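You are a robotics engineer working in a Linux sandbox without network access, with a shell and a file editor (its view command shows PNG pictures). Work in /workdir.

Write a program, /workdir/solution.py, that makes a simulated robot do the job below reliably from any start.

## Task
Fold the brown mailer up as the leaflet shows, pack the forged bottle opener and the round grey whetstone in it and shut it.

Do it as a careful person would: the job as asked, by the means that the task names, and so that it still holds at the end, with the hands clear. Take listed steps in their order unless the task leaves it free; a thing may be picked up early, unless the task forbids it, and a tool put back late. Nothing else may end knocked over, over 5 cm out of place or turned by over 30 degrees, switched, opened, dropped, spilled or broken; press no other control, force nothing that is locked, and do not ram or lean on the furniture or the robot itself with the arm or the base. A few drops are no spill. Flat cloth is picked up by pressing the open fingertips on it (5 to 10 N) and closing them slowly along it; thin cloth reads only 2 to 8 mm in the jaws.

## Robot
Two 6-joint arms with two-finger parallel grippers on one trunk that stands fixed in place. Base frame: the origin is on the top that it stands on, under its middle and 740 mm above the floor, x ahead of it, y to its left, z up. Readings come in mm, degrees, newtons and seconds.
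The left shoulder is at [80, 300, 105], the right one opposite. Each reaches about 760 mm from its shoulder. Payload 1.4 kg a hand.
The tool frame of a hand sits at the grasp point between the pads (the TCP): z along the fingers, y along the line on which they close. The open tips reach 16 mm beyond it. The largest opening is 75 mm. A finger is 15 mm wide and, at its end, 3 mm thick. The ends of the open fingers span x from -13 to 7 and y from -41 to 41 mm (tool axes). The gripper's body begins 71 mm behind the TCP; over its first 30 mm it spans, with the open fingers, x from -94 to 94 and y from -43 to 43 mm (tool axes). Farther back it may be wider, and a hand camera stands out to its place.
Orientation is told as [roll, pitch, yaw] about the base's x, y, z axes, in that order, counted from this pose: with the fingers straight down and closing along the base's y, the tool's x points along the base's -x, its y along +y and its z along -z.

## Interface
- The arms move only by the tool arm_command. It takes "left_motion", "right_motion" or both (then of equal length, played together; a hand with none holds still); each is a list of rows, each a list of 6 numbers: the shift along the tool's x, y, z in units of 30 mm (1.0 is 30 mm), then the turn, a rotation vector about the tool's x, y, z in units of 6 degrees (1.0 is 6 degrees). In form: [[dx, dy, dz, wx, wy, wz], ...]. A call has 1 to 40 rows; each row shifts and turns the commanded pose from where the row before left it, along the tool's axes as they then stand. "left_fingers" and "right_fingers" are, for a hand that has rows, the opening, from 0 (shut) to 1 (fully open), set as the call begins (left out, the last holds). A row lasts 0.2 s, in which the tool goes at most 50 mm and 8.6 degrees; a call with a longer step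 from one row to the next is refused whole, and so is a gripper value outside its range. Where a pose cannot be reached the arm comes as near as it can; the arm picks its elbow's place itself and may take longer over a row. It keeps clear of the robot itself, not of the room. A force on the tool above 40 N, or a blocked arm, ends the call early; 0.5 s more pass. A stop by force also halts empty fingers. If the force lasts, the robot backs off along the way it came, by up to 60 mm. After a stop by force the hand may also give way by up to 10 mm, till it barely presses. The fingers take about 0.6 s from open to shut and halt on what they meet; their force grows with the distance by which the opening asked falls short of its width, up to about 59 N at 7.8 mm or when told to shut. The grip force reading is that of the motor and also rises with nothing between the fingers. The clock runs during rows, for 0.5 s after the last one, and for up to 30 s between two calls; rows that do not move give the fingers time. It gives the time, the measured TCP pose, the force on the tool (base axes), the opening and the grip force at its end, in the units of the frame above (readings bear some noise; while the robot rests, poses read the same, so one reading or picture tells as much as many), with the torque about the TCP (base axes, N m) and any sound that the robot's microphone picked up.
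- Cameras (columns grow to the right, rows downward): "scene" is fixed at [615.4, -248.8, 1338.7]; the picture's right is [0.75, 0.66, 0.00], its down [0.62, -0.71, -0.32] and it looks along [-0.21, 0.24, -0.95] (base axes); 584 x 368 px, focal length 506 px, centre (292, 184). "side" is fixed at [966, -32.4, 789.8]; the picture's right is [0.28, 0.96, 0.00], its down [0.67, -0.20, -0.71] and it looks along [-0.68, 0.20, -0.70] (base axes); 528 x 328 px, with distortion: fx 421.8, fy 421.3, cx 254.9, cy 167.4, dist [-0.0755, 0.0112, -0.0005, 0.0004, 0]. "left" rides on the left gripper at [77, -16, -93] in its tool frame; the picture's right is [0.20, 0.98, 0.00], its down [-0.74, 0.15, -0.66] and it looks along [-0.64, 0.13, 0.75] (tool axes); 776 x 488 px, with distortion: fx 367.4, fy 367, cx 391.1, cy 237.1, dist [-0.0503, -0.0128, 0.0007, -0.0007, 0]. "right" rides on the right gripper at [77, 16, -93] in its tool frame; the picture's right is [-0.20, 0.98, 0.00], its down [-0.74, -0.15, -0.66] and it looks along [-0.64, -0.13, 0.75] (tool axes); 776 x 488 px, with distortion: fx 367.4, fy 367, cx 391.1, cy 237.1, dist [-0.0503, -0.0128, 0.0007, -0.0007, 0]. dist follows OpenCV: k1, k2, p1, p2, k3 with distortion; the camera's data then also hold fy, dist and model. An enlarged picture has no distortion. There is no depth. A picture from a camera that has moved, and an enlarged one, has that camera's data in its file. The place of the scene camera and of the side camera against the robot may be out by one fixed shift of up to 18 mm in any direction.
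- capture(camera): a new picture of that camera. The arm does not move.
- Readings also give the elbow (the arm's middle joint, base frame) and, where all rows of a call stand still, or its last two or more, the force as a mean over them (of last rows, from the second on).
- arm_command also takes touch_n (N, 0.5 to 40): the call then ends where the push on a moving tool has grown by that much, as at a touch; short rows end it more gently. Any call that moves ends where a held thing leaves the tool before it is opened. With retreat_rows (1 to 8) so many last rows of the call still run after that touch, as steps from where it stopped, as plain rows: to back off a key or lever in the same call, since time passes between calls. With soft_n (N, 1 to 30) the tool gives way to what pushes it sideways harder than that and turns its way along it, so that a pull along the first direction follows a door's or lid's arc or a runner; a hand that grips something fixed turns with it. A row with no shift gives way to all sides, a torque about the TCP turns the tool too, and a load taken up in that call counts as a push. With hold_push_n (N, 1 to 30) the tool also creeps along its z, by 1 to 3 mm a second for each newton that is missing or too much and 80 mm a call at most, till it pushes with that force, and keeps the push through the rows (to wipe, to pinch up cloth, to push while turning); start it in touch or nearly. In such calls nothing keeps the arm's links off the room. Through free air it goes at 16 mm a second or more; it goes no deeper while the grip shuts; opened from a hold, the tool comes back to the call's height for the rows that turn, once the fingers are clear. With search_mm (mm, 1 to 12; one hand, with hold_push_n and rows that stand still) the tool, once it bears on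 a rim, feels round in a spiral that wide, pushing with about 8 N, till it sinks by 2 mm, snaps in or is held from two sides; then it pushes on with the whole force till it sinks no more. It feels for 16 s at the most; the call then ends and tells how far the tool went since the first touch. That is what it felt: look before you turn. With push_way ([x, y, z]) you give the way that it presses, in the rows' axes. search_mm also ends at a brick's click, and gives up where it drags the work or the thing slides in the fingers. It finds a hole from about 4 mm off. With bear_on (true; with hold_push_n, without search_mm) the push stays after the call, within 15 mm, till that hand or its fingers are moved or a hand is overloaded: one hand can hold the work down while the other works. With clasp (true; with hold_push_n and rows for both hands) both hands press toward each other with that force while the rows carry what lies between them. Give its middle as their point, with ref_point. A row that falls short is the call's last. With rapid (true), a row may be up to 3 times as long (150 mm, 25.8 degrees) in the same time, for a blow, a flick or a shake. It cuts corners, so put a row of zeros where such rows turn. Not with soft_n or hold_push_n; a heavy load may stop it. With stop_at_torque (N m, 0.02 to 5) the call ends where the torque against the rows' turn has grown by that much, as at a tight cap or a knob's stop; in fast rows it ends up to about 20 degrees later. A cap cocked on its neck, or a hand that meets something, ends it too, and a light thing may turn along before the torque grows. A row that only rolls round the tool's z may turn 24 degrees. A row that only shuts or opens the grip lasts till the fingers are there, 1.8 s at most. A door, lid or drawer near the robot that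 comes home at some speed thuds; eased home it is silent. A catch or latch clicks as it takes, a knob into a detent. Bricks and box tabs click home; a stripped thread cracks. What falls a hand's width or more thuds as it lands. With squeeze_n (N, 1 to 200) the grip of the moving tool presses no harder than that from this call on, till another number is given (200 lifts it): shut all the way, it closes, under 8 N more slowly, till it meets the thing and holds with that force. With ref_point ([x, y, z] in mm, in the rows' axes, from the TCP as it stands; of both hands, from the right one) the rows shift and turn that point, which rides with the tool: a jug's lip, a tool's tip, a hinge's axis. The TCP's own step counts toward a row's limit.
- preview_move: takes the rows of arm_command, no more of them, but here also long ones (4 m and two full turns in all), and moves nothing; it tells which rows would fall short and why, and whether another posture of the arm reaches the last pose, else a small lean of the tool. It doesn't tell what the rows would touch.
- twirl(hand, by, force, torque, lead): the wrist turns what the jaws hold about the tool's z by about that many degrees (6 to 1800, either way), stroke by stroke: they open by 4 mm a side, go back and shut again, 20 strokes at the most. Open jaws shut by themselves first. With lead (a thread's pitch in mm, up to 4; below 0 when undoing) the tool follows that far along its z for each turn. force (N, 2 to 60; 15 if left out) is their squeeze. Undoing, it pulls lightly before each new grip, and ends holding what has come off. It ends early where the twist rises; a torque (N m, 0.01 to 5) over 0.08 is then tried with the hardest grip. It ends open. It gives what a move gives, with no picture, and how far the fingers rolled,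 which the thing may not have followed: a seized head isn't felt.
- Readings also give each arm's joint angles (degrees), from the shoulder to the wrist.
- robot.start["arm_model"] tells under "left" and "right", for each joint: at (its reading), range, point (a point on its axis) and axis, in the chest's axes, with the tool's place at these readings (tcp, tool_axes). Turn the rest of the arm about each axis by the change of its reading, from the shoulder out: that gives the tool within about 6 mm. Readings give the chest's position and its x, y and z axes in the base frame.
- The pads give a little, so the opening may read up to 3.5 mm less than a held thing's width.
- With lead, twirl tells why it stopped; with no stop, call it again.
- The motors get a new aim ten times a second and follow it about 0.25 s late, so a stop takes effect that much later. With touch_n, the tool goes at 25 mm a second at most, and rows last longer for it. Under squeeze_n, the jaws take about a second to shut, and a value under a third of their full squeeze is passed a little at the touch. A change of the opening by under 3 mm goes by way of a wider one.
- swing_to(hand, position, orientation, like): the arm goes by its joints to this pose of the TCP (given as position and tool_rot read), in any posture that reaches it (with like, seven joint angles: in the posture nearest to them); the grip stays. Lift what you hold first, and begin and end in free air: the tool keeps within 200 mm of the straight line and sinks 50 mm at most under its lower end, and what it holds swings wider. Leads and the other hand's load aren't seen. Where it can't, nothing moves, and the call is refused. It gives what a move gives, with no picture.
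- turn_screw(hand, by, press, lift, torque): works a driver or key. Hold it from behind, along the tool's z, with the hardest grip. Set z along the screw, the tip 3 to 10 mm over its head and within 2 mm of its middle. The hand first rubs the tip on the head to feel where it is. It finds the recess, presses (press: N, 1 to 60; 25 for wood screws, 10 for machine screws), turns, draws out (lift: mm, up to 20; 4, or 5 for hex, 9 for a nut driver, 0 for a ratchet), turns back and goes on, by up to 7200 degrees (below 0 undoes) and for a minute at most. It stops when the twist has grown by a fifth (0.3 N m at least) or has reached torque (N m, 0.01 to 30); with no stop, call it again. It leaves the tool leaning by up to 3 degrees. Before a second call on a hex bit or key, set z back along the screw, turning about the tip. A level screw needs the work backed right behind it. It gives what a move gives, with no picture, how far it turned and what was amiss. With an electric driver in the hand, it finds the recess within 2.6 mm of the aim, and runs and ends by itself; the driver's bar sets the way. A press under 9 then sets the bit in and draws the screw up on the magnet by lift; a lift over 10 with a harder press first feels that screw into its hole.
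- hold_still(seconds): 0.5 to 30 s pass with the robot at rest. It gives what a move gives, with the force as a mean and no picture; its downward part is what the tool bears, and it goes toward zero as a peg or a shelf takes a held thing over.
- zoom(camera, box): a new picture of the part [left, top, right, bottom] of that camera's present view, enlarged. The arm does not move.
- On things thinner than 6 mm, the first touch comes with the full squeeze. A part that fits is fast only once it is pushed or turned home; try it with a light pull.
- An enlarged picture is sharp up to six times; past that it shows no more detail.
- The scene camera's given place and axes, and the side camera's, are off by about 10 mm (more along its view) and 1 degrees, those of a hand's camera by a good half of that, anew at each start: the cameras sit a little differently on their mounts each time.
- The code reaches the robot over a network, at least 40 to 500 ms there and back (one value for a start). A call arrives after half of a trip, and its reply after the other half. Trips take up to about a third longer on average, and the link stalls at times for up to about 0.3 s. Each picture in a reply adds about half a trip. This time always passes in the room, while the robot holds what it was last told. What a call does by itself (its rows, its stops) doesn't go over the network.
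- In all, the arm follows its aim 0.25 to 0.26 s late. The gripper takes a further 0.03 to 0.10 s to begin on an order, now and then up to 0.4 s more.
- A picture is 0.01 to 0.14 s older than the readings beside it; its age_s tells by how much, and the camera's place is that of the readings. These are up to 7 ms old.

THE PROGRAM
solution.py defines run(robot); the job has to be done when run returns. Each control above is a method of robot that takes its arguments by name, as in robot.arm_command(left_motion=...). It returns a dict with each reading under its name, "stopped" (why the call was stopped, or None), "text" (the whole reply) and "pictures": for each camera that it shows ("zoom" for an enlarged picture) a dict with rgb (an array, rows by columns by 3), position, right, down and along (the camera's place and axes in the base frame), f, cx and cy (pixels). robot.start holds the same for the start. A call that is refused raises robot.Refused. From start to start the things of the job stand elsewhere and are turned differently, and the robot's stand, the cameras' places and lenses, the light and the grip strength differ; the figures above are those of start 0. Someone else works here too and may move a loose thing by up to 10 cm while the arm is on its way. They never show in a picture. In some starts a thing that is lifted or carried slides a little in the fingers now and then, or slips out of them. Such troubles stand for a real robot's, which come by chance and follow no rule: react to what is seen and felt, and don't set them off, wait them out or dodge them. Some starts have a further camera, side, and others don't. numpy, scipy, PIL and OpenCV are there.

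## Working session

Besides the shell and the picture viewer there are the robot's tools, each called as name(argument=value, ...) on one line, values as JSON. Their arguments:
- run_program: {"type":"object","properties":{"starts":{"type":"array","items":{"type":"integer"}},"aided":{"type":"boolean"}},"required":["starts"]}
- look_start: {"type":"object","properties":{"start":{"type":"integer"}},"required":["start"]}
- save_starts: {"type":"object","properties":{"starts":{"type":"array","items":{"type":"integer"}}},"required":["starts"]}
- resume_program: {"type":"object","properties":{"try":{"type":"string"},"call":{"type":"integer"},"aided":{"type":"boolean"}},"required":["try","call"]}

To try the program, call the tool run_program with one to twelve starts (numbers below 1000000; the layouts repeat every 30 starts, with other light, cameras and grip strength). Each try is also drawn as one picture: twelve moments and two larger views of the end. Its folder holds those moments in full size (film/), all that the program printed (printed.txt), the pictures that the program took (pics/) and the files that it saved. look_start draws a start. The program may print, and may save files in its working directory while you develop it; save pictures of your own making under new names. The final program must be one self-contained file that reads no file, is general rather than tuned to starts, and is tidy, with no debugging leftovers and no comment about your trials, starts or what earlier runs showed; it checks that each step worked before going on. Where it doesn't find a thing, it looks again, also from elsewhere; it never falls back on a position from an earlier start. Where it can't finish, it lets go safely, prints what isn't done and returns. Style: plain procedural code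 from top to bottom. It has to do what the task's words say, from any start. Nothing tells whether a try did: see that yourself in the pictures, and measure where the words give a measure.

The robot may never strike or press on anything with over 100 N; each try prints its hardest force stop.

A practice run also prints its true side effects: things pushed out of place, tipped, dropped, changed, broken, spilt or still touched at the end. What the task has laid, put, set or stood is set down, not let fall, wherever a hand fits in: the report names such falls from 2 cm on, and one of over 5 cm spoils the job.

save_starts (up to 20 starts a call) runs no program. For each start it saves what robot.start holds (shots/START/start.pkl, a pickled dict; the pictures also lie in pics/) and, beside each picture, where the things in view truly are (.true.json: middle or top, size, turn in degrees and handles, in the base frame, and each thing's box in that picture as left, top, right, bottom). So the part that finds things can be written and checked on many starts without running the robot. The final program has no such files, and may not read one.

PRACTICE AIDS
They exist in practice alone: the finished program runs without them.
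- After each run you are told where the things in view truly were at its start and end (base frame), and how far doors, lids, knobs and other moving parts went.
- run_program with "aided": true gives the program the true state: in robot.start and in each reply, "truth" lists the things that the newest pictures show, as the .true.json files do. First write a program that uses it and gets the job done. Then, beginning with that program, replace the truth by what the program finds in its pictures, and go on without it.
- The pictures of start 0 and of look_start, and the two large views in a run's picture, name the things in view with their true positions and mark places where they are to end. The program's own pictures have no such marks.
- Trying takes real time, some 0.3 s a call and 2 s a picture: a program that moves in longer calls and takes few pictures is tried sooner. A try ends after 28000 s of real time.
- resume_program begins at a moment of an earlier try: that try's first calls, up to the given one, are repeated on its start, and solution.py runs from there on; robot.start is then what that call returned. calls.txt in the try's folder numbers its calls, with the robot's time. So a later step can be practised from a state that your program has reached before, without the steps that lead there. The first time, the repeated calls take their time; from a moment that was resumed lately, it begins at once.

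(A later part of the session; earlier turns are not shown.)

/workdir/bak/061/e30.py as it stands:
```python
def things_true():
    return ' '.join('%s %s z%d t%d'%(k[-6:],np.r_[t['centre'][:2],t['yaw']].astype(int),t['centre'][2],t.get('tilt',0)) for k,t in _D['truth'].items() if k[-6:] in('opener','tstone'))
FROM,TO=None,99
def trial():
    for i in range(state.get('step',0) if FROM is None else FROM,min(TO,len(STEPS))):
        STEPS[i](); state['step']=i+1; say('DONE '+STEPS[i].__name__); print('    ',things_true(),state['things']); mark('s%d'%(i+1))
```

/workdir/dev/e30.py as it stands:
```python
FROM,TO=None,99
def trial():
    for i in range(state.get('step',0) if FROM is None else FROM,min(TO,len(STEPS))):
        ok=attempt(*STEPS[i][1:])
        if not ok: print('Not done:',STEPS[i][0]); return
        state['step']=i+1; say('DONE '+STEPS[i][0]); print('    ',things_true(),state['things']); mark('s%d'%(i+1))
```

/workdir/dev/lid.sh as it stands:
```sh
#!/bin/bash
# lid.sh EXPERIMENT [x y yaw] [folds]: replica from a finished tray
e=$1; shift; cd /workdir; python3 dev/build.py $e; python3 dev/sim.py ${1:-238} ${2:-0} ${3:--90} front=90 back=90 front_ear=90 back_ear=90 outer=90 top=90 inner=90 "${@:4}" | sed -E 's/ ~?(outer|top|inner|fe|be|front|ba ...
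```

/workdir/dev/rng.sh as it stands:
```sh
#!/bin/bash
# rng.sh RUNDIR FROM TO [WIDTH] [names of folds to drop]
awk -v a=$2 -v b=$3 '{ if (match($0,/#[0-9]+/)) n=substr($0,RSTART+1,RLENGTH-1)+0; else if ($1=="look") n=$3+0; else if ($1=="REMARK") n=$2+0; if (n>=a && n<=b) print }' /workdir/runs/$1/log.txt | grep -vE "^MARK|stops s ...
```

```bash
cd /workdir; T="(560,400,200),(650,330,0)" S=10,11,12 MU=0.55 MT=.27 dev/lid.sh e33 235 0 -90 | cut -c1-170 | grep -v near; S=8 MU=0.55 MT=.27 python3 dev/sim.py 245 4 -90 front=80 back=88 front_ear=85 back_ear=85 | grep -E "SIM|RANGE|DONE|Stuck|Error|home|back " | cut -c1-200 | tail -8
```

```text
holding #5 t11 L [-37 -52  33] w3 off [1 0 0] | box [235   0 -89] 2 0
DONE set the tray straight #10 t20 | box [250   2 -90] 2 0
   grasp bottle opener ('left', 8, 0, 25, 0)
lifted -0 #19 t38 L [-394  301   23] w18 off [ 1 -3 -4] | box [250   2 -90] 2 0
gate #20 t44 L [-231   47   94] w18 off [-1 -1 -2] | box [250   2 -90] 2 0
   tray [[  9.9   2.5 243.9  16.6   5.   75.3  25.   -8. ]
 [ 11.5   0.9 235.1  20.7  15.4  73.3  10.    0. ]]
over #23 t48 L [-16  -8  98] w18 off [-2 -1 -3] | box [250   2 -90] 2 0
in #24 t50 L [-15  -8  47] w18 off [-3 -2 -3] | box [250   2 -90] 2 0
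   SIM HIT {'left wrist motor/tuck': 2.6}
down #25 t52 L [-11  -6   7] w18 off [1 0 2] | box [250   2 -90] 2 0 lid=-1
   SIM HIT {'left wrist motor/tuck': 0.2}
   SIM HIT {'left wrist motor/tuck': 0.1}
DONE pack the bottle opener #30 t60 | box [249   3 -90] 2 0
   grasp whetstone ('left', 0, np.float64(-177.08916217383225), 32, 0)
lifted 0 #39 t78 L [-329  398   20] w54 off [ 1 -4 -7] | box [249   3 -90] 2 0
gate #40 t83 L [-231   47   93] w53 off [-1 -1 -3] | box [249   3 -90] 2 0
   tray [[  -6.     6.   262.   -34.1    5.4 -180.5   30.     8. ]
 [  -2.     7.8  259.   -28.     5.4 -180.5   30.     8. ]]
over #43 t89 L [35 -3 99] w53 off [-2 -2 -3] | box [249   3 -90] 2 0
   SIM HIT {'left rail/tuck': 0.1}
in #44 t91 L [36 12 47] w53 off [-3 -2 -3] | box [249   3 -90] 2 0
   SIM HIT {'left rail/tuck': 0.1, 'left rail/lid': 0.8}
down #45 t93 L [38 16 11] w53 off [-1  2  6] | box [249   3 -90] 2 0 lid=-1
   SIM HIT {'left rail/lid': 0.8}
   SIM HIT {'left rail/lid': 0.3}
DONE pack the whetstone #50 t102 | box [249   3 -90] 2 0
[(array([-9.1, -8.6, 11.6]), 165), (array([37.9, 12.9, 11.6]), 94)]
 sim 103 s, real 6 s
   SIM HIT {'left wrist motor/tuck': 2.4}
   SIM HIT {'left wrist motor/tuck': 0.6}
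   SIM HIT {'left wrist motor/tuck': 0.5}
   SIM HIT {'left wrist motor/tuck': 0.7}
home #37 t73 R [93 -5 64] w0 off [0 0 2] | box [252  35 -93] 2 0 front=82 back=91 lid=2 outer+=90 top+=91 inner+=90 fe+=90 be+=90 outer-=5 fe-=90 be-=83
   SIM HIT {'left wrist motor/tuck': 1.8}
   SIM HIT {'left wrist motor/tuck': 1.1}
DONE lock the right side wall #40 t79 | box [252  35 -93] 2 0 ~front=82 ~back=90 ~outer+=90 ~top+=90 ~inner+=90 ~fe+=90 ~be+=90 ~outer-=5 ~fe-=87 ~be-=82
```

View /workdir/tmp/s.png

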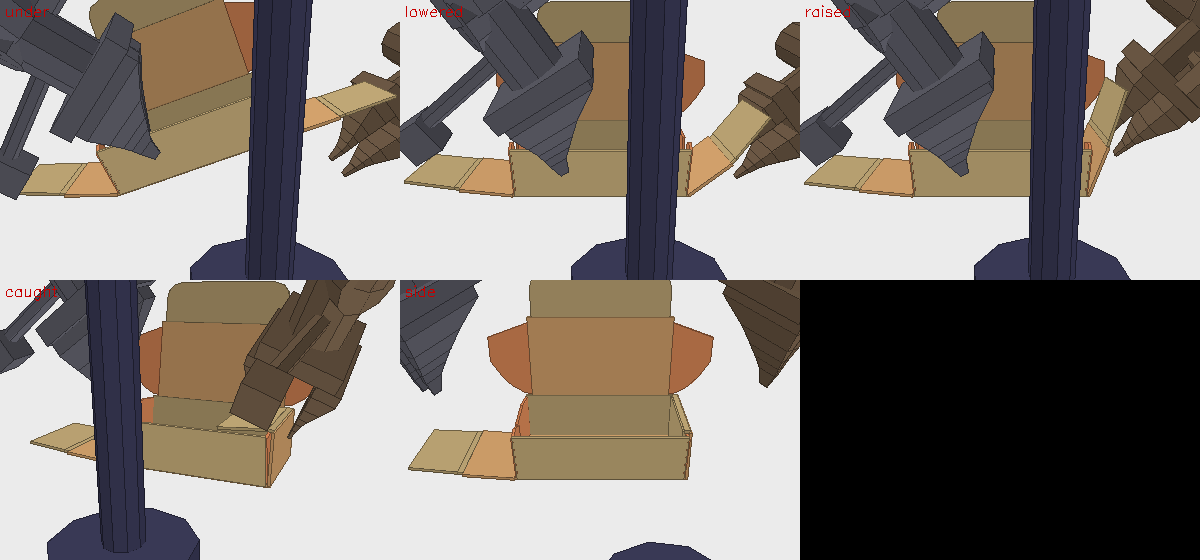

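```bash
cd /workdir; sed 's/^FROM,TO=None,99/FROM,TO=16,99/' dev/e30.py > dev/e34.py; python3 dev/build.py e34 061_start21:s8 061_start27:s8
```

```text
061_start21 call 384 arm_command
061_start27 call 382 arm_command
```

resume_program(try="061_start21", call=384, aided=true)

```text
start 21: the program ran to its end; ended at 818 s after 25 calls; force stops 0; side effects: none; picture: runs/062_start21/film.png
truly, at the start (base frame, mm): brown mailer middle [210.0, -157.0, 2.0], turned 102.0 degrees; forged bottle opener middle [47.0, -572.0, 9.0], turned -84.0 degrees; brown mailer inside top [206.0, -158.0, 3.0], turned 102.0 degrees; round grey whetstone middle [169.0, 132.0, 9.0], turned -23.0 degrees; brown mailer left front ear middle [313.0, -256.0, 2.0], turned to -0.0 degrees (shut 90.0, open 0.0); brown mailer left wall top middle [242.0, -314.0, 2.0], turned to 0.0 degrees (shut 90.0, open 0.0); brown mailer left inner wall middle [249.0, -346.0, 2.0], turned to 0.0 degrees (shut 90.0, open 0.0); brown mailer left outer wall middle [236.0, -282.0, 2.0], turned to -0.0 degrees (shut 90.0, open 0.0); brown mailer front wall middle [290.0, -140.0, 2.0], turned to -0.0 degrees (shut 90.0, open 0.0); brown mailer left back ear middle [155.0, -289.0, 2.0], turned to 0.0 degrees (shut 90.0, open 0.0); brown mailer back wall middle [129.0, -174.0, 2.0], turned to -0.0 degrees (shut 90.0, open 0.0); brown mailer right front ear middle [265.0, -25.0, 2.0], turned to -0.0 degrees (shut 90.0, open 0.0); brown mailer left lid wing middle [72.0, -296.0, 2.0], turned to 0.0 degrees (shut 90.0, open 0.0); brown mailer right outer wall middle [184.0, -32.0, 2.0], turned to -0.0 degrees (shut 90.0, open 0.0); brown mailer right inner wall middle [170.0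, 32.0, 2.0], turned to 0.0 degrees (shut 90.0, open 0.0); brown mailer lid middle [51.0, -190.0, 2.0], turned to -0.0 degrees (shut 90.0, open 0.0)
truly, at the end (base frame, mm): brown mailer middle [196.0, 2.0, 2.0], turned -94.0 degrees; forged bottle opener middle [187.0, 27.0, 12.0], turned 72.0 degrees; brown mailer inside top [200.0, 1.0, 3.0], turned -94.0 degrees; round grey whetstone middle [198.0, -24.0, 21.0], turned -105.0 degrees; brown mailer right lid wing middle [217.0, -87.0, 110.0], turned to 91.9 degrees (shut 90.0, open 0.0); brown mailer left lid wing middle [230.0, 85.0, 110.0], turned to 92.1 degrees (shut 90.0, open 0.0); brown mailer tuck flap middle [216.0, 0.0, 170.0], turned to 67.1 degrees (shut 90.0, open 0.0); brown mailer left wall top middle [203.0, 97.0, 61.0], turned to 90.7 degrees (shut 90.0, open 0.0); brown mailer right wall top middle [189.0, -93.0, 61.0], turned to 85.2 degrees (shut 90.0, open 0.0); brown mailer left outer wall middle [203.0, 100.0, 31.0], turned to 89.5 degrees (shut 90.0, open 0.0); brown mailer left front ear middle [172.0, 99.0, 31.0], turned to 89.4 degrees (shut 90.0, open 0.0); brown mailer left inner wall middle [203.0, 93.0, 31.0], turned to 88.6 degrees (shut 90.0, open 0.0); brown mailer left back ear middle [233.0, 94.0, 30.0], turned to 89.4 degrees (shut 90.0, open 0.0); brown mailer lid middle [245.0, -2.0, 111.0], turned to 4.6 degrees (shut 90.0, open 0.0); brown mailer right outer wall middle [188.0, -97.0, 31.0], turned to 89.5 degrees (shut 90.0, open 0.0); brown mailer right inner wall middle [189.0, -90.0, 32.0], turned to 94.1 degrees (shut 90.0, open 0.0)
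truly, parts that move: brown mailer left front ear turns from 90 (shut) to 0 (open) degrees: -0 at the start, -1.7 to 142.6 on the way, 89.4 at the end; brown mailer left wall top turns from 90 (shut) to 0 (open) degrees: 0 at the start, 0 to 97.8 on the way, 90.7 at the end; brown mailer left inner wall turns from 90 (shut) to 0 (open) degrees: 0 at the start, 0 to 115.2 on the way, 88.6 at the end; brown mailer left outer wall turns from 90 (shut) to 0 (open) degrees: -0 at the start, -0.1 to 90.4 on the way, 89.5 at the end; brown mailer front wall turns from 90 (shut) to 0 (open) degrees: -0 at the start, -2.6 to 135.2 on the way, 86.7 at the end; brown mailer left back ear turns from 90 (shut) to 0 (open) degrees: 0 at the start, 0 to 139.9 on the way, 89.4 at the end; brown mailer back wall turns from 90 (shut) to 0 (open) degrees: -0 at the start, -0.1 to 138.4 on the way, 89.7 at the end; brown mailer right front ear turns from 90 (shut) to 0 (open) degrees: -0 at the start, -1.7 to 140.9 on the way, 89.4 at the end
```

```bash
cd /workdir; dev/rng.sh 062_start21 380 440 170 'outer|top|inner|fe|be|wing'; tail -12 runs/062_start21/log.txt | cut -c1-200
```

```text
 look left 386 312 0.68 [196.9 4. -90.2] 
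 look right 389 354 0.74 [191.3 5.1 -91.8] back=85(1) lid=-3(1) tuck=-1(1)
over #389 R [127 12 211] w34 off [0 0 -3] | [201 4 -91] front=87 back=85 
astride #390 R [45 72 181] w34 off [0 -1 0] | [201 4 -91] front=87 back=85 
bent #392 R [45 18 160] w3 off [0 -1 -2] | [198 2 -93] front=87 lid=13 tuck=74
 look right 397 100 0.88 [190.9 4.8 -92. ] back=89(2) lid=1(3) tuck=41(3)
above #397 R [34 57 221] w0 off [2 0 -1] | [196 1 -94] front=87 back=89 tuck=40
swept 40 #398 R [37 24 205] w0 off [2 -3 2] | [196 1 -94] front=87 back=89 tuck=40
swept 40 #399 R [36 17 198] w0 off [1 -2 3] | [196 1 -94] front=87 back=89 lid=4 tuck=40
swept 55 #400 R [37 -9 183] w0 off [2 0 4] | [196 1 -94] front=87 back=91 lid=11 tuck=50
swept 70 #401 R [37 -21 167] w0 off [2 0 3] | [196 1 -94] front=87 back=91 lid=17 tuck=64
swept 85 #402 R [37 -21 159] w0 off [2 -1 5] | [196 1 -94] front=87 back=91 lid=17 tuck=74
swept 100 #403 R [37 -13 153] w0 off [2 -1 5] | [196 1 -94] front=87 back=91 lid=13 tuck=89
swept 115 #404 R [38 2 150] w0 off [3 1 6] | [196 1 -94] front=87 back=91 lid=6 tuck=105
swept 128 #405 R [38 16 148] w0 off [3 1 8] | [196 1 -94] front=87 back=90 tuck=115
dwelt #406 R [38 16 148] w0 off [3 2 8] | [196 1 -94] front=87 back=90 tuck=116
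off #407 R [126 -10 205] w0 off [1 0 0] | [196 1 -94] front=87 back=90 lid=5 tuck=67
 look left 409 531 0.62 [192.8 1. -93.2] back=91(1) lid=1(1) tuck=65(1)
tuck #409 R [123 -9 205] w0 off [1 0 0] | [196 2 -94] lid=5 tuck=67
DONE fold the tuck #409 | [196 2 -94] lid=5 tuck=67
 File "solution.py", line 2055, in run
 ~~~~~^^
 File "solution.py", line 2045, in trial
NameError: name 'things_true' is not defined

   look left 409 good 531 0.62 chg [ 0.8  0.8  1.6 -5.8 -4.6  1.4] box [192.8   1.  -93.2] dq [ 0.1 -0.9 -0.3  1.8  1.2  2.8] back=91(1) lid=1(1) tuck=65(1)
tuck #409 t818 R [123  -9 205] w0 off [1 0 0] | box [196   2 -94] 2.0 0 fe-=89 top-=91 inner-=89 outer-=90 ~front=87 be-=89 ~back=90 ~fe+=89 outer+=90 top+=85 ~be+=89 inner+=94 wing+=92 lid=5 wing-=92
DONE fold the tuck #409 t818 | box [196   2 -94] 2.0 0 fe-=89 top-=91 inner-=89 outer-=90 ~front=87 be-=89 ~back=90 ~fe+=89 outer+=90 top+=85 ~be+=89 inner+=94 wing+=92 lid=5 wing-=92 tuck=67
Traceback (most recent call last):
  File "solution.py", line 2055, in run
    trial()
    ~~~~~^^
  File "solution.py", line 2045, in trial
    state['step']=i+1; say('DONE '+STEPS[i][0]); print('    ',things_true(),state['things']); mark('s%d'%(i+1))
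                                                              ^^^^^^^^^^^
NameError: name 'things_true' is not defined
```

```bash
cd /workdir; cat >> dev/dbg.py <<'E'
def things_true():
    return ' '.join('%s %s z%d t%d'%(k[-6:],np.r_[t['centre'][:2],t['yaw']].astype(int),t['centre'][2],t.get('tilt',0)) for k,t in _D['truth'].items() if k[-6:] in('opener','tstone'))
E
python3 dev/build.py e30; python3 -m pyflakes solution.py 2>/dev/null | grep -v "redefinition\|imported but" | head
```

```text
(no output)
```

run_program(starts=[60,63,64,67,68,70,72,73,74,76,78,84], aided=true)

```text
start 60: the program ran to its end; ended at 845 s after 418 calls; force stops 0; side effects: none; picture: runs/063_start60/film.png
truly, at the start (base frame, mm): brown mailer middle [356.0, 37.0, 2.0], turned 20.0 degrees; forged bottle opener middle [63.0, -116.0, 9.0], turned -3.0 degrees; brown mailer inside top [355.0, 40.0, 3.0], turned 20.0 degrees; round grey whetstone middle [494.0, 295.0, 9.0], turned 43.0 degrees; brown mailer right lid wing middle [402.0, 227.0, 2.0], turned to 0.0 degrees (shut 90.0, open 0.0); brown mailer tuck flap middle [274.0, 261.0, 2.0], turned to -0.0 degrees (shut 90.0, open 0.0); brown mailer lid middle [300.0, 189.0, 2.0], turned to -0.0 degrees (shut 90.0, open 0.0); brown mailer right back ear middle [439.0, 153.0, 2.0], turned to 0.0 degrees (shut 90.0, open 0.0); brown mailer back wall middle [328.0, 114.0, 2.0], turned to -0.0 degrees (shut 90.0, open 0.0); leaflet middle [288.0, 508.0, 133.0], turned 28.0 degrees; brown mailer right outer wall middle [476.0, 81.0, 2.0], turned to -0.0 degrees (shut 90.0, open 0.0); brown mailer right wall top middle [507.0, 92.0, 2.0], turned to 0.0 degrees (shut 90.0, open 0.0); brown mailer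 right inner wall middle [538.0, 103.0, 2.0], turned to 0.0 degrees (shut 90.0, open 0.0); brown mailer left lid wing middle [198.0, 152.0, 2.0], turned to 0.0 degrees (shut 90.0, open 0.0); brown mailer left front ear middle [274.0, -80.0, 2.0], turned to -0.0 degrees (shut 90.0, open 0.0); brown mailer front wall middle [385.0, -40.0, 2.0], turned to -0.0 degrees (shut 90.0, open 0.0)
truly, at the end (base frame, mm): brown mailer middle [245.0, 2.0, 2.0], turned -92.0 degrees; forged bottle opener middle [234.0, -23.0, 12.0], turned -71.0 degrees; brown mailer inside top [249.0, 2.0, 3.0], turned -92.0 degrees; round grey whetstone middle [253.0, 33.0, 12.0], turned 46.0 degrees; brown mailer left wall top middle [248.0, 97.0, 60.0], turned to 93.2 degrees (shut 90.0, open 0.0); brown mailer right wall top middle [241.0, -93.0, 60.0], turned to 92.6 degrees (shut 90.0, open 0.0); brown mailer left outer wall middle [248.0, 101.0, 31.0], turned to 89.5 degrees (shut 90.0, open 0.0); brown mailer left lid wing middle [248.0, 88.0, 39.0], turned to 91.7 degrees (shut 90.0, open 0.0); brown mailer left front ear middle [218.0, 98.0, 30.0], turned to 89.4 degrees (shut 90.0, open 0.0); brown mailer right outer wall middle [241.0, -96.0, 31.0], turned to 89.5 degrees (shut 90.0, open 0.0); brown mailer left inner wall middle [248.0, 94.0, 31.0], turned to 86.1 degrees (shut 90.0, open 0.0); brown mailer right lid wing middle [241.0, -83.0, 39.0], turned to 95.5 degrees (shut 90.0, open 0.0); brown mailer right front ear middle [211.0, -92.0, 30.0], turned to 89.4 degrees (shut 90.0, open 0.0); brown mailer right inner wall middle [241.0, -89.0, 31.0], turned to 86.7 degrees (shut 90.0, open 0.0); brown mailer left back ear middle [277.0, 96.0, 29.0], turned to 89.5 degrees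 (shut 90.0, open 0.0); brown mailer right back ear middle [270.0, -94.0, 29.0], turned to 89.5 degrees (shut 90.0, open 0.0)
truly, parts that move: brown mailer right lid wing turns from 90 (shut) to 0 (open) degrees: 0 at the start, 0 to 160.7 on the way, 95.5 at the end; brown mailer tuck flap turns from 90 (shut) to 0 (open) degrees: -0 at the start, -10.3 to 130.2 on the way, 91.1 at the end; brown mailer lid turns from 90 (shut) to 0 (open) degrees: -0 at the start, -4.4 to 88.5 on the way, 88.5 at the end; brown mailer right back ear turns from 90 (shut) to 0 (open) degrees: 0 at the start, -1.3 to 144.2 on the way, 89.5 at the end; brown mailer back wall turns from 90 (shut) to 0 (open) degrees: -0 at the start, -0.1 to 138.3 on the way, 91.3 at the end; brown mailer right outer wall turns from 90 (shut) to 0 (open) degrees: -0 at the start, -2.5 to 90.4 on the way, 89.5 at the end; brown mailer right wall top turns from 90 (shut) to 0 (open) degrees: 0 at the start, 0 to 100 on the way, 92.6 at the end; brown mailer right inner wall turns from 90 (shut) to 0 (open) degrees: 0 at the start, -0.1 to 111.4 on the way, 86.7 at the end

start 63: the program ran to its end; ended at 838 s after 435 calls; force stops 1, the hardest at 40 N; side effects: none; picture: runs/063_start63/film.png
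truly, at the start (base frame, mm): brown mailer middle [362.0, 213.0, 2.0], turned 75.0 degrees; forged bottle opener middle [224.0, -74.0, 9.0], turned -151.0 degrees; brown mailer inside top [358.0, 214.0, 3.0], turned 75.0 degrees; round grey whetstone middle [612.0, 291.0, 9.0], turned -126.0 degrees; brown mailer right outer wall middle [396.0, 336.0, 2.0], turned to -0.0 degrees (shut 90.0, open 0.0); brown mailer right front ear middle [471.0, 305.0, 2.0], turned to -0.0 degrees (shut 90.0, open 0.0); brown mailer right wall top middle [404.0, 368.0, 2.0], turned to 0.0 degrees (shut 90.0, open 0.0); brown mailer right back ear middle [315.0, 348.0, 2.0], turned to 0.0 degrees (shut 90.0, open 0.0); brown mailer right inner wall middle [413.0, 399.0, 2.0], turned to 0.0 degrees (shut 90.0, open 0.0); brown mailer front wall middle [441.0, 191.0, 2.0], turned to -0.0 degrees (shut 90.0, open 0.0); brown mailer back wall middle [282.0, 235.0, 2.0], turned to -0.0 degrees (shut 90.0, open 0.0); brown mailer right lid wing middle [233.0, 361.0, 2.0], turned to 0.0 degrees (shut 90.0, open 0.0); brown mailer lid middle [205.0, 256.0, 2.0], turned to -0.0 degrees (shut 90.0, open 0.0); brown mailer left outer wall middle [328.0, 89.0, 2.0], turned to -0.0 degrees (shut 90.0, open 0.0); brown mailer left front ear middle [408.0, 78.0, 2.0], turned to -0.0 degrees (shut 90.0, open 0.0); brown mailer left back ear middle [253.0, 121.0, 2.0], turned to 0.0 degrees (shut 90.0, open 0.0)
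truly, at the end (base frame, mm): brown mailer middle [246.0, -6.0, 2.0], turned -92.0 degrees; forged bottle opener middle [227.0, -31.0, 12.0], turned -74.0 degrees; brown mailer inside top [250.0, -6.0, 3.0], turned -92.0 degrees; round grey whetstone middle [249.0, 25.0, 12.0], turned -127.0 degrees; brown mailer left wall top middle [250.0, 89.0, 60.0], turned to 93.4 degrees (shut 90.0, open 0.0); brown mailer right wall top middle [243.0, -101.0, 61.0], turned to 85.9 degrees (shut 90.0, open 0.0); brown mailer left outer wall middle [250.0, 92.0, 31.0], turned to 89.5 degrees (shut 90.0, open 0.0); brown mailer left lid wing middle [249.0, 79.0, 40.0], turned to 93.8 degrees (shut 90.0, open 0.0); brown mailer left front ear middle [220.0, 90.0, 30.0], turned to 89.4 degrees (shut 90.0, open 0.0); brown mailer left inner wall middle [250.0, 85.0, 31.0], turned to 85.9 degrees (shut 90.0, open 0.0); brown mailer right outer wall middle [243.0, -105.0, 31.0], turned to 89.5 degrees (shut 90.0, open 0.0); brown mailer right lid wing middle [243.0, -94.0, 39.0], turned to 88.9 degrees (shut 90.0, open 0.0); brown mailer left back ear middle [279.0, 88.0, 29.0], turned to 89.5 degrees (shut 90.0, open 0.0); brown mailer right front ear middle [213.0, -100.0, 30.0], turned to 89.4 degrees (shut 90.0, open 0.0); brown mailer right inner wall middle [243.0, -98.0, 32.0], turned to 93.4 degrees (shut 90.0, open 0.0); brown mailer right back ear middle [272.0, -102.0, 29.0], turned to 89.5 degrees (shut 90.0, open 0.0)
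truly, parts that move: brown mailer right outer wall turns from 90 (shut) to 0 (open) degrees: -0 at the start, -2.7 to 90.4 on the way, 89.5 at the end; brown mailer right front ear turns from 90 (shut) to 0 (open) degrees: -0 at the start, -1.9 to 140.5 on the way, 89.4 at the end; brown mailer right wall top turns from 90 (shut) to 0 (open) degrees: 0 at the start, 0 to 91.9 on the way, 85.9 at the end; brown mailer right back ear turns from 90 (shut) to 0 (open) degrees: 0 at the start, -0.9 to 137.1 on the way, 89.5 at the end; brown mailer right inner wall turns from 90 (shut) to 0 (open) degrees: 0 at the start, 0 to 119.7 on the way, 93.4 at the end; brown mailer front wall turns from 90 (shut) to 0 (open) degrees: -0 at the start, -0.9 to 135.4 on the way, 89.1 at the end; brown mailer back wall turns from 90 (shut) to 0 (open) degrees: -0 at the start, -0 to 138.1 on the way, 91.3 at the end; brown mailer right lid wing turns from 90 (shut) to 0 (open) degrees: 0 at the start, 0 to 149.5 on the way, 88.9 at the end

start 64: the program ran to its end; ended at 1607 s after 800 calls; force stops 1, the hardest at 40 N; side effects: none; picture: runs/063_start64/film.png
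truly, at the start (base frame, mm): brown mailer middle [171.0, -89.0, 2.0], turned 83.0 degrees; forged bottle opener middle [152.0, -447.0, 9.0], turned 9.0 degrees; brown mailer inside top [167.0, -88.0, 3.0], turned 83.0 degrees; round grey whetstone middle [24.0, 115.0, 9.0], turned 121.0 degrees; brown mailer left front ear middle [237.0, -216.0, 2.0], turned to -0.0 degrees (shut 90.0, open 0.0); brown mailer front wall middle [252.0, -99.0, 2.0], turned to -0.0 degrees (shut 90.0, open 0.0); brown mailer left inner wall middle [148.0, -281.0, 2.0], turned to 0.0 degrees (shut 90.0, open 0.0); brown mailer left wall top middle [152.0, -249.0, 2.0], turned to 0.0 degrees (shut 90.0, open 0.0); brown mailer left outer wall middle [156.0, -216.0, 2.0], turned to -0.0 degrees (shut 90.0, open 0.0); brown mailer right inner wall middle [194.0, 103.0, 2.0], turned to 0.0 degrees (shut 90.0, open 0.0); brown mailer right wall top middle [191.0, 71.0, 2.0], turned to 0.0 degrees (shut 90.0, open 0.0); brown mailer right front ear middle [265.0, 18.0, 2.0], turned to -0.0 degrees (shut 90.0, open 0.0); brown mailer right outer wall middle [187.0, 38.0, 2.0], turned to -0.0 degrees (shut 90.0, open 0.0); brown mailer left back ear middle [77.0, -196.0, 2.0], turned to 0.0 degrees (shut 90.0, open 0.0); brown mailer back wall middle [90.0, -79.0, 2.0], turned to -0.0 degrees (shut 90.0, open 0.0); brown mailer right back ear middle [105.0, 38.0, 2.0], turned to 0.0 degrees (shut 90.0, open 0.0)
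truly, at the end (base frame, mm): brown mailer middle [223.0, 16.0, 2.0], turned -98.0 degrees; forged bottle opener middle [206.0, 45.0, 12.0], turned 68.0 degrees; brown mailer inside top [227.0, 16.0, 3.0], turned -98.0 degrees; brown mailer left inner wall middle [241.0, 140.0, 82.0], turned to 3.9 degrees (shut 90.0, open 0.0); brown mailer left wall top middle [242.0, 150.0, 51.0], turned to 52.5 degrees (shut 90.0, open 0.0); brown mailer right wall top middle [209.0, -78.0, 61.0], turned to 88.7 degrees (shut 90.0, open 0.0); brown mailer left outer wall middle [239.0, 132.0, 25.0], turned to 51.1 degrees (shut 90.0, open 0.0); brown mailer right lid wing middle [209.0, -70.0, 42.0], turned to 89.3 degrees (shut 90.0, open 0.0); brown mailer right outer wall middle [209.0, -81.0, 31.0], turned to 89.5 degrees (shut 90.0, open 0.0); brown mailer left lid wing middle [234.0, 101.0, 42.0], turned to 93.2 degrees (shut 90.0, open 0.0); brown mailer left front ear middle [205.0, 118.0, 31.0], turned to 82.8 degrees (shut 90.0, open 0.0); brown mailer right inner wall middle [210.0, -74.0, 32.0], turned to 90.6 degrees (shut 90.0, open 0.0); brown mailer right back ear middle [238.0, -82.0, 29.0], turned to 89.5 degrees (shut 90.0, open 0.0); brown mailer right front ear middle [178.0, -73.0, 31.0], turned to 89.4 degrees (shut 90.0, open 0.0); brown mailer left back ear middle [265.0, 107.0, 29.0], turned to 87.4 degrees (shut 90.0, open 0.0); brown mailer lid middle [223.0, 16.0, 63.0], turned to 85.7 degrees (shut 90.0, open 0.0)
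truly, parts that move: brown mailer left front ear turns from 90 (shut) to 0 (open) degrees: -0 at the start, -0.1 to 140.7 on the way, 82.8 at the end; brown mailer front wall turns from 90 (shut) to 0 (open) degrees: -0 at the start, -11.2 to 132.7 on the way, 85.6 at the end; brown mailer left inner wall turns from 90 (shut) to 0 (open) degrees: 0 at the start, 0 to 16.3 on the way, 3.9 at the end; brown mailer left wall top turns from 90 (shut) to 0 (open) degrees: 0 at the start, 0 to 92 on the way, 52.5 at the end; brown mailer left outer wall turns from 90 (shut) to 0 (open) degrees: -0 at the start, -0.3 to 90.4 on the way, 51.1 at the end; brown mailer right inner wall turns from 90 (shut) to 0 (open) degrees: 0 at the start, 0 to 109.1 on the way, 90.6 at the end; brown mailer right wall top turns from 90 (shut) to 0 (open) degrees: 0 at the start, 0 to 95.2 on the way, 88.7 at the end; brown mailer right front ear turns from 90 (shut) to 0 (open) degrees: -0 at the start, -0 to 141 on the way, 89.4 at the end

start 67: the simulator could not run this start; take another

start 68: the program ran to its end; ended at 430 s after 209 calls; force stops 0; side effects: none; picture: runs/063_start68/film.png
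truly, at the start (base frame, mm): brown mailer middle [461.0, 159.0, 2.0], turned 38.0 degrees; forged bottle opener middle [163.0, -116.0, 9.0], turned -122.0 degrees; brown mailer inside top [459.0, 162.0, 3.0], turned 38.0 degrees; round grey whetstone middle [681.0, 385.0, 9.0], turned 21.0 degrees; leaflet middle [281.0, 515.0, 133.0], turned 28.0 degrees; brown mailer left front ear middle [418.0, 23.0, 2.0], turned to -0.0 degrees (shut 90.0, open 0.0); brown mailer tuck flap middle [313.0, 348.0, 2.0], turned to -0.0 degrees (shut 90.0, open 0.0); brown mailer left inner wall middle [309.0, 40.0, 2.0], turned to 0.0 degrees (shut 90.0, open 0.0); brown mailer left wall top middle [335.0, 60.0, 2.0], turned to 0.0 degrees (shut 90.0, open 0.0); brown mailer left outer wall middle [361.0, 80.0, 2.0], turned to -0.0 degrees (shut 90.0, open 0.0); brown mailer front wall middle [512.0, 95.0, 2.0], turned to -0.0 degrees (shut 90.0, open 0.0); brown mailer lid middle [361.0, 287.0, 2.0], turned to -0.0 degrees (shut 90.0, open 0.0); brown mailer right lid wing middle [446.0, 354.0, 2.0], turned to 0.0 degrees (shut 90.0, open 0.0)
truly, at the end (base frame, mm): brown mailer middle [300.0, 0.0, 2.0], turned -59.0 degrees; forged bottle opener middle [553.0, 427.0, 9.0], turned 13.0 degrees; brown mailer inside top [304.0, 2.0, 3.0], turned -59.0 degrees; round grey whetstone middle [681.0, 385.0, 9.0], turned 21.0 degrees; brown mailer tuck flap middle [398.0, 58.0, 178.0], turned to 0.3 degrees (shut 90.0, open 0.0); brown mailer left lid wing middle [321.0, 138.0, 106.0], turned to 0.5 degrees (shut 90.0, open 0.0); brown mailer right lid wing middle [432.0, -48.0, 106.0], turned to 0.4 degrees (shut 90.0, open 0.0); brown mailer lid middle [377.0, 45.0, 105.0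], turned to 0.1 degrees (shut 90.0, open 0.0); leaflet middle [281.0, 515.0, 133.0], turned 28.0 degrees; brown mailer right inner wall middle [399.0, -166.0, 2.0], turned to -0.0 degrees (shut 90.0, open 0.0); brown mailer right front ear middle [298.0, -139.0, 21.0], turned to 0.1 degrees (shut 90.0, open 0.0); brown mailer left back ear middle [293.0, 133.0, 28.0], turned to 0.4 degrees (shut 90.0, open 0.0); brown mailer right wall top middle [383.0, -139.0, 2.0], turned to 0.4 degrees (shut 90.0, open 0.0); brown mailer right back ear middle [414.0, -70.0, 28.0], turned to -0.0 degrees (shut 90.0, open 0.0); brown mailer right outer wall middle [366.0, -110.0, 2.0], turned to 0.1 degrees (shut 90.0, open 0.0); brown mailer back wall middle [354.0, 32.0, 30.0], turned to 70.8 degrees (shut 90.0, open 0.0)
truly, parts that move: brown mailer left front ear turns from 90 (shut) to 0 (open) degrees: -0 at the start, -0 to 0.6 on the way, 0.4 at the end; brown mailer tuck flap turns from 90 (shut) to 0 (open) degrees: -0 at the start, -0 to 0.4 on the way, 0.3 at the end; brown mailer left inner wall turns from 90 (shut) to 0 (open) degrees: 0 at the start, 0 to 0 on the way, -0 at the end; brown mailer left wall top turns from 90 (shut) to 0 (open) degrees: 0 at the start, 0 to 0.4 on the way, 0.2 at the end; brown mailer left outer wall turns from 90 (shut) to 0 (open) degrees: -0 at the start, -0.2 to 1.6 on the way, 0 at the end; brown mailer front wall turns from 90 (shut) to 0 (open) degrees: -0 at the start, -4 to 89.9 on the way, 45.1 at the end; brown mailer lid turns from 90 (shut) to 0 (open) degrees: -0 at the start, -0.1 to 2.2 on the way, 0.1 at the end; brown mailer right lid wing turns from 90 (shut) to 0 (open) degrees: 0 at the start, 0 to 0.5 on the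 way, 0.4 at the end

start 70: the program ran to its end; ended at 687 s after 375 calls; force stops 0; side effects: none; picture: runs/063_start70/film.png
truly, at the start (base frame, mm): brown mailer middle [395.0, 111.0, 2.0], turned 63.0 degrees; forged bottle opener middle [168.0, 24.0, 9.0], turned -69.0 degrees; brown mailer inside top [391.0, 112.0, 3.0], turned 63.0 degrees; round grey whetstone middle [652.0, 352.0, 9.0], turned 17.0 degrees; leaflet middle [389.0, 589.0, 133.0], turned 30.0 degrees; brown mailer left inner wall middle [307.0, -61.0, 2.0], turned to 0.0 degrees (shut 90.0, open 0.0); brown mailer left front ear middle [413.0, -31.0, 2.0], turned to -0.0 degrees (shut 90.0, open 0.0); brown mailer left wall top middle [321.0, -33.0, 2.0], turned to 0.0 degrees (shut 90.0, open 0.0); brown mailer left outer wall middle [336.0, -3.0, 2.0], turned to -0.0 degrees (shut 90.0, open 0.0); brown mailer left back ear middle [269.0, 42.0, 2.0], turned to 0.0 degrees (shut 90.0, open 0.0); brown mailer front wall middle [467.0, 73.0, 2.0], turned to -0.0 degrees (shut 90.0, open 0.0); brown mailer right lid wing middle [299.0, 281.0, 2.0], turned to 0.0 degrees (shut 90.0, open 0.0); brown mailer tuck flap middle [182.0, 219.0, 2.0], turned to -0.0 degrees (shut 90.0, open 0.0); brown mailer left lid wing middle [200.0, 88.0, 2.0], turned to 0.0 degrees (shut 90.0, open 0.0)
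truly, at the end (base frame, mm): brown mailer middle [248.0, -31.0, 2.0], turned -87.0 degrees; forged bottle opener middle [513.0, 412.0, 9.0], turned 13.0 degrees; brown mailer inside top [252.0, -31.0, 3.0], turned -87.0 degrees; round grey whetstone middle [652.0, 352.0, 9.0], turned 17.0 degrees; brown mailer right lid wing middle [313.0, -137.0, 112.0], turned to 0.0 degrees (shut 90.0, open 0.0); brown mailer left lid wing middle [303.0, 80.0, 112.0], turned to 0.3 degrees (shut 90.0, open 0.0); brown mailer tuck flap middle [313.0, -28.0, 188.0], turned to 0.3 degrees (shut 90.0, open 0.0); leaflet middle [389.0, 589.0, 133.0], turned 30.0 degrees; brown mailer left inner wall middle [242.0, 79.0, 71.0], turned to 40.6 degrees (shut 90.0, open 0.0); brown mailer right wall top middle [252.0, -126.0, 61.0], turned to 87.7 degrees (shut 90.0, open 0.0); brown mailer left wall top middle [241.0, 103.0, 51.0], turned to 53.2 degrees (shut 90.0, open 0.0); brown mailer lid middle [308.0, -28.0, 111.0], turned to -0.1 degrees (shut 90.0, open 0.0); brown mailer right back ear middle [284.0, -125.0, 31.0], turned to 89.4 degrees (shut 90.0, open 0.0); brown mailer right outer wall middle [252.0, -130.0, 31.0], turned to 89.5 degrees (shut 90.0, open 0.0); brown mailer left back ear middle [275.0, 68.0, 31.0], turned to 83.1 degrees (shut 90.0, open 0.0); brown mailer right inner wall middle [252.0, -122.0, 32.0], turned to 91.6 degrees (shut 90.0, open 0.0)
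truly, parts that move: brown mailer left inner wall turns from 90 (shut) to 0 (open) degrees: 0 at the start, 0 to 75.5 on the way, 40.6 at the end; brown mailer left front ear turns from 90 (shut) to 0 (open) degrees: -0 at the start, -2.3 to 148.8 on the way, 83.5 at the end; brown mailer left wall top turns from 90 (shut) to 0 (open) degrees: 0 at the start, 0 to 91.5 on the way, 53.2 at the end; brown mailer left outer wall turns from 90 (shut) to 0 (open) degrees: -0 at the start, -0.1 to 90.4 on the way, 51.2 at the end; brown mailer left back ear turns from 90 (shut) to 0 (open) degrees: 0 at the start, -0.1 to 136.8 on the way, 83.1 at the end; brown mailer front wall turns from 90 (shut) to 0 (open) degrees: -0 at the start, -4.6 to 135.6 on the way, 84.4 at the end; brown mailer right lid wing turns from 90 (shut) to 0 (open) degrees: 0 at the start, 0 to 0.4 on the way, 0 at the end; brown mailer tuck flap turns from 90 (shut) to 0 (open) degrees: -0 at the start, -0 to 0.5 on the way, 0.3 at the end

start 72: the program ran to its end; ended at 993 s after 434 calls; force stops 1, the hardest at 40 N; side effects: none; picture: runs/063_start72/film.png
truly, at the start (base frame, mm): brown mailer middle [401.0, 96.0, 2.0], turned 72.0 degrees; forged bottle opener middle [184.0, -88.0, 9.0], turned 12.0 degrees; brown mailer inside top [398.0, 97.0, 3.0], turned 72.0 degrees; round grey whetstone middle [621.0, 354.0, 9.0], turned -30.0 degrees; leaflet middle [364.0, 525.0, 133.0], turned 26.0 degrees; brown mailer left inner wall middle [341.0, -88.0, 2.0], turned to 0.0 degrees (shut 90.0, open 0.0); brown mailer left wall top middle [351.0, -57.0, 2.0], turned to 0.0 degrees (shut 90.0, open 0.0); brown mailer left front ear middle [441.0, -42.0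, 2.0], turned to -0.0 degrees (shut 90.0, open 0.0); brown mailer left outer wall middle [361.0, -26.0, 2.0], turned to -0.0 degrees (shut 90.0, open 0.0); brown mailer left back ear middle [288.0, 9.0, 2.0], turned to 0.0 degrees (shut 90.0, open 0.0); brown mailer front wall middle [479.0, 70.0, 2.0], turned to -0.0 degrees (shut 90.0, open 0.0); brown mailer left lid wing middle [213.0, 44.0, 2.0], turned to 0.0 degrees (shut 90.0, open 0.0); brown mailer right lid wing middle [281.0, 250.0, 2.0], turned to 0.0 degrees (shut 90.0, open 0.0); brown mailer back wall middle [324.0, 122.0, 2.0], turned to -0.0 degrees (shut 90.0, open 0.0)
truly, at the end (base frame, mm): brown mailer middle [242.0, -5.0, 2.0], turned -92.0 degrees; forged bottle opener middle [227.0, -25.0, 12.0], turned -74.0 degrees; brown mailer inside top [246.0, -5.0, 3.0], turned -92.0 degrees; round grey whetstone middle [243.0, 27.0, 21.0], turned -32.0 degrees; brown mailer left wall top middle [245.0, 91.0, 60.0], turned to 92.3 degrees (shut 90.0, open 0.0); brown mailer right wall top middle [238.0, -100.0, 61.0], turned to 79.5 degrees (shut 90.0, open 0.0); brown mailer left lid wing middle [243.0, 82.0, 41.0], turned to 92.1 degrees (shut 90.0, open 0.0); brown mailer left outer wall middle [245.0, 94.0, 31.0], turned to 89.5 degrees (shut 90.0, open 0.0); brown mailer right outer wall middle [238.0, -103.0, 31.0], turned to 89.6 degrees (shut 90.0, open 0.0); brown mailer right lid wing middle [237.0, -90.0, 41.0], turned to 93.2 degrees (shut 90.0, open 0.0); brown mailer left front ear middle [215.0, 92.0, 30.0], turned to 89.4 degrees (shut 90.0, open 0.0); brown mailer left inner wall middle [245.0, 87.0, 31.0], turned to 87.0 degrees (shut 90.0, open 0.0); brown mailer right inner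 wall middle [238.0, -96.0, 33.0], turned to 99.7 degrees (shut 90.0, open 0.0); brown mailer right front ear middle [208.0, -99.0, 30.0], turned to 89.5 degrees (shut 90.0, open 0.0); brown mailer left back ear middle [274.0, 90.0, 29.0], turned to 89.5 degrees (shut 90.0, open 0.0); brown mailer right back ear middle [267.0, -101.0, 29.0], turned to 89.5 degrees (shut 90.0, open 0.0)
truly, parts that move: brown mailer left inner wall turns from 90 (shut) to 0 (open) degrees: 0 at the start, 0 to 119.7 on the way, 87 at the end; brown mailer left wall top turns from 90 (shut) to 0 (open) degrees: 0 at the start, 0 to 99 on the way, 92.3 at the end; brown mailer left front ear turns from 90 (shut) to 0 (open) degrees: -0 at the start, -1.5 to 144.2 on the way, 89.4 at the end; brown mailer left outer wall turns from 90 (shut) to 0 (open) degrees: -0 at the start, -0.2 to 90.4 on the way, 89.5 at the end; brown mailer left back ear turns from 90 (shut) to 0 (open) degrees: 0 at the start, -0.1 to 143.3 on the way, 89.5 at the end; brown mailer front wall turns from 90 (shut) to 0 (open) degrees: -0 at the start, -2.4 to 135.1 on the way, 88.7 at the end; brown mailer left lid wing turns from 90 (shut) to 0 (open) degrees: 0 at the start, -2.2 to 155.3 on the way, 92.1 at the end; brown mailer right lid wing turns from 90 (shut) to 0 (open) degrees: 0 at the start, 0 to 157.6 on the way, 93.2 at the end

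start 73: the program ran to its end; ended at 533 s after 250 calls; force stops 1, the hardest at 40 N; side effects: none; picture: runs/063_start73/film.png
truly, at the start (base frame, mm): brown mailer middle [399.0, 119.0, 2.0], turned 68.0 degrees; forged bottle opener middle [159.0, -190.0, 9.0], turned -161.0 degrees; brown mailer inside top [396.0, 121.0, 3.0], turned 68.0 degrees; round grey whetstone middle [631.0, 230.0, 9.0], turned 73.0 degrees; brown mailer right back ear middle [369.0, 259.0, 2.0], turned to 0.0 degrees (shut 90.0, open 0.0); brown mailer right wall top middle [459.0, 269.0, 2.0], turned to 0.0 degrees (shut 90.0, open 0.0); brown mailer right inner wall middle [471.0, 298.0, 2.0], turned to 0.0 degrees (shut 90.0, open 0.0); brown mailer right outer wall middle [447.0, 238.0, 2.0], turned to -0.0 degrees (shut 90.0, open 0.0); brown mailer right lid wing middle [289.0, 281.0, 2.0], turned to 0.0 degrees (shut 90.0, open 0.0); brown mailer right front ear middle [518.0, 199.0, 2.0], turned to -0.0 degrees (shut 90.0, open 0.0); brown mailer back wall middle [323.0, 150.0, 2.0], turned to -0.0 degrees (shut 90.0, open 0.0); brown mailer lid middle [249.0, 180.0, 2.0], turned to -0.0 degrees (shut 90.0, open 0.0); brown mailer front wall middle [475.0, 89.0, 2.0], turned to -0.0 degrees (shut 90.0, open 0.0); brown mailer tuck flap middle [177.0, 208.0, 2.0], turned to -0.0 degrees (shut 90.0, open 0.0); brown mailer left inner wall middle [327.0, -60.0, 2.0], turned to 0.0 degrees (shut 90.0, open 0.0); leaflet middle [307.0, 572.0, 133.0], turned 29.0 degrees
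truly, at the end (base frame, mm): brown mailer middle [303.0, -6.0, 2.0], turned -59.0 degrees; forged bottle opener middle [145.0, -237.0, 9.0], turned 168.0 degrees; brown mailer inside top [307.0, -4.0, 3.0], turned -59.0 degrees; round grey whetstone middle [631.0, 230.0, 9.0], turned 73.0 degrees; brown mailer tuck flap middle [399.0, 52.0, 178.0], turned to 0.3 degrees (shut 90.0, open 0.0); brown mailer left lid wing middle [322.0, 132.0, 106.0], turned to 0.4 degrees (shut 90.0, open 0.0); brown mailer right lid wing middle [435.0, -53.0, 106.0], turned to 0.4 degrees (shut 90.0, open 0.0); brown mailer lid middle [379.0, 40.0, 106.0], turned to 0.2 degrees (shut 90.0, open 0.0); brown mailer right inner wall middle [403.0, -171.0, 2.0], turned to -0.1 degrees (shut 90.0, open 0.0); brown mailer right front ear middle [303.0, -144.0, 22.0], turned to 0.6 degrees (shut 90.0, open 0.0); brown mailer left back ear middle [295.0, 127.0, 28.0], turned to 0.2 degrees (shut 90.0, open 0.0); brown mailer right wall top middle [386.0, -144.0, 2.0], turned to 0.1 degrees (shut 90.0, open 0.0); leaflet middle [307.0, 572.0, 133.0], turned 29.0 degrees; brown mailer right back ear middle [417.0, -75.0, 28.0], turned to 0.0 degrees (shut 90.0, open 0.0); brown mailer right outer wall middle [369.0, -115.0, 2.0], turned to 0.1 degrees (shut 90.0, open 0.0); brown mailer back wall middle [356.0, 26.0, 30.0], turned to 71.1 degrees (shut 90.0, open 0.0)
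truly, parts that move: brown mailer right back ear turns from 90 (shut) to 0 (open) degrees: 0 at the start, -1.3 to 0.4 on the way, 0 at the end; brown mailer right wall top turns from 90 (shut) to 0 (open) degrees: 0 at the start, 0 to 0.4 on the way, 0.1 at the end; brown mailer right inner wall turns from 90 (shut) to 0 (open) degrees: 0 at the start, -0.1 to 0 on the way, -0.1 at the end; brown mailer right outer wall turns from 90 (shut) to 0 (open) degrees: -0 at the start, -2.5 to 0.9 on the way, 0.1 at the end; brown mailer right lid wing turns from 90 (shut) to 0 (open) degrees: 0 at the start, 0 to 0.5 on the way, 0.4 at the end; brown mailer right front ear turns from 90 (shut) to 0 (open) degrees: -0 at the start, -0 to 0.8 on the way, 0.6 at the end; brown mailer back wall turns from 90 (shut) to 0 (open) degrees: -0 at the start, -0.1 to 138.2 on the way, 71.1 at the end; brown mailer lid turns from 90 (shut) to 0 (open) degrees: -0 at the start, -0.1 to 3 on the way, 0.2 at the end

start 74: the program ran to its end; ended at 456 s after 268 calls; force stops 1, the hardest at 40 N; side effects: none; picture: runs/063_start74/film.png
truly, at the start (base frame, mm): brown mailer middle [406.0, 73.0, 2.0], turned 26.0 degrees; forged bottle opener middle [61.0, -53.0, 9.0], turned 45.0 degrees; brown mailer inside top [404.0, 76.0, 3.0], turned 26.0 degrees; round grey whetstone middle [652.0, 276.0, 9.0], turned -3.0 degrees; brown mailer right lid wing middle [433.0, 267.0, 2.0], turned to 0.0 degrees (shut 90.0, open 0.0); brown mailer tuck flap middle [302.0, 288.0, 2.0], turned to -0.0 degrees (shut 90.0, open 0.0); brown mailer lid middle [335.0, 219.0, 2.0], turned to -0.0 degrees (shut 90.0, open 0.0); brown mailer right back ear middle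 [477.0, 197.0, 2.0], turned to 0.0 degrees (shut 90.0, open 0.0); brown mailer back wall middle [370.0, 147.0, 2.0], turned to -0.0 degrees (shut 90.0, open 0.0); brown mailer left lid wing middle [238.0, 172.0, 2.0], turned to 0.0 degrees (shut 90.0, open 0.0); brown mailer right outer wall middle [521.0, 128.0, 2.0], turned to -0.0 degrees (shut 90.0, open 0.0); brown mailer right wall top middle [551.0, 143.0, 2.0], turned to 0.0 degrees (shut 90.0, open 0.0); brown mailer right inner wall middle [580.0, 157.0, 2.0], turned to 0.0 degrees (shut 90.0, open 0.0); brown mailer left back ear middle [265.0, 94.0, 2.0], turned to 0.0 degrees (shut 90.0, open 0.0); brown mailer left front ear middle [335.0, -51.0, 2.0], turned to -0.0 degrees (shut 90.0, open 0.0); leaflet middle [396.0, 588.0, 133.0], turned 59.0 degrees
truly, at the end (base frame, mm): brown mailer middle [292.0, -7.0, 2.0], turned -60.0 degrees; forged bottle opener middle [527.0, 358.0, 9.0], turned 5.0 degrees; brown mailer inside top [295.0, -5.0, 3.0], turned -60.0 degrees; round grey whetstone middle [652.0, 276.0, 9.0], turned -3.0 degrees; brown mailer tuck flap middle [390.0, 51.0, 178.0], turned to 0.2 degrees (shut 90.0, open 0.0); brown mailer left lid wing middle [313.0, 131.0, 106.0], turned to 0.5 degrees (shut 90.0, open 0.0); brown mailer lid middle [368.0, 38.0, 105.0], turned to 0.1 degrees (shut 90.0, open 0.0); brown mailer right lid wing middle [423.0, -56.0, 106.0], turned to 0.3 degrees (shut 90.0, open 0.0); brown mailer left back ear middle [285.0, 126.0, 28.0], turned to 0.5 degrees (shut 90.0, open 0.0); brown mailer right inner wall middle [390.0, -174.0, 2.0], turned to -0.0 degrees (shut 90.0, open 0.0); leaflet middle [396.0, 588.0, 133.0], turned 59.0 degrees; brown mailer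 right front ear middle [289.0, -146.0, 21.0], turned to 0.4 degrees (shut 90.0, open 0.0); brown mailer right wall top middle [373.0, -146.0, 2.0], turned to 0.2 degrees (shut 90.0, open 0.0); brown mailer right back ear middle [405.0, -77.0, 28.0], turned to 0.0 degrees (shut 90.0, open 0.0); brown mailer right outer wall middle [357.0, -117.0, 2.0], turned to 0.1 degrees (shut 90.0, open 0.0); brown mailer back wall middle [346.0, 25.0, 30.0], turned to 70.7 degrees (shut 90.0, open 0.0)
truly, parts that move: brown mailer right lid wing turns from 90 (shut) to 0 (open) degrees: 0 at the start, 0 to 0.4 on the way, 0.3 at the end; brown mailer tuck flap turns from 90 (shut) to 0 (open) degrees: -0 at the start, -0 to 0.3 on the way, 0.2 at the end; brown mailer lid turns from 90 (shut) to 0 (open) degrees: -0 at the start, -0.1 to 3.1 on the way, 0.1 at the end; brown mailer right back ear turns from 90 (shut) to 0 (open) degrees: 0 at the start, -1.3 to 0.4 on the way, 0 at the end; brown mailer back wall turns from 90 (shut) to 0 (open) degrees: -0 at the start, -0.1 to 138.3 on the way, 70.7 at the end; brown mailer left lid wing turns from 90 (shut) to 0 (open) degrees: 0 at the start, 0 to 0.6 on the way, 0.5 at the end; brown mailer right outer wall turns from 90 (shut) to 0 (open) degrees: -0 at the start, -2.6 to 0.6 on the way, 0.1 at the end; brown mailer right wall top turns from 90 (shut) to 0 (open) degrees: 0 at the start, 0 to 0.3 on the way, 0.2 at the end

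start 76: the program ran to its end; ended at 820 s after 435 calls; force stops 0; side effects: none; picture: runs/063_start76/film.png
truly, at the start (base frame, mm): brown mailer middle [193.0, 226.0, 2.0], turned 93.0 degrees; forged bottle opener middle [180.0, -188.0, 9.0], turned -104.0 degrees; brown mailer inside top [189.0, 226.0, 3.0], turned 93.0 degrees; round grey whetstone middle [81.0, 469.0, 9.0], turned 105.0 degrees; brown mailer front wall middle [275.0, 230.0, 2.0], turned to -0.0 degrees (shut 90.0, open 0.0); brown mailer right front ear middle [268.0, 348.0, 2.0], turned to -0.0 degrees (shut 90.0, open 0.0); brown mailer left front ear middle [280.0, 112.0, 2.0], turned to -0.0 degrees (shut 90.0, open 0.0); brown mailer right outer wall middle [187.0, 354.0, 2.0], turned to -0.0 degrees (shut 90.0, open 0.0); brown mailer right wall top middle [186.0, 387.0, 2.0], turned to 0.0 degrees (shut 90.0, open 0.0); brown mailer right inner wall middle [184.0, 419.0, 2.0], turned to 0.0 degrees (shut 90.0, open 0.0); brown mailer left outer wall middle [200.0, 98.0, 2.0], turned to -0.0 degrees (shut 90.0, open 0.0); brown mailer right back ear middle [107.0, 340.0, 2.0], turned to 0.0 degrees (shut 90.0, open 0.0); brown mailer back wall middle [111.0, 222.0, 2.0], turned to -0.0 degrees (shut 90.0, open 0.0); brown mailer left wall top middle [201.0, 65.0, 2.0], turned to 0.0 degrees (shut 90.0, open 0.0); brown mailer left inner wall middle [203.0, 33.0, 2.0], turned to 0.0 degrees (shut 90.0, open 0.0); brown mailer left back ear middle [119.0, 104.0, 2.0], turned to 0.0 degrees (shut 90.0, open 0.0)
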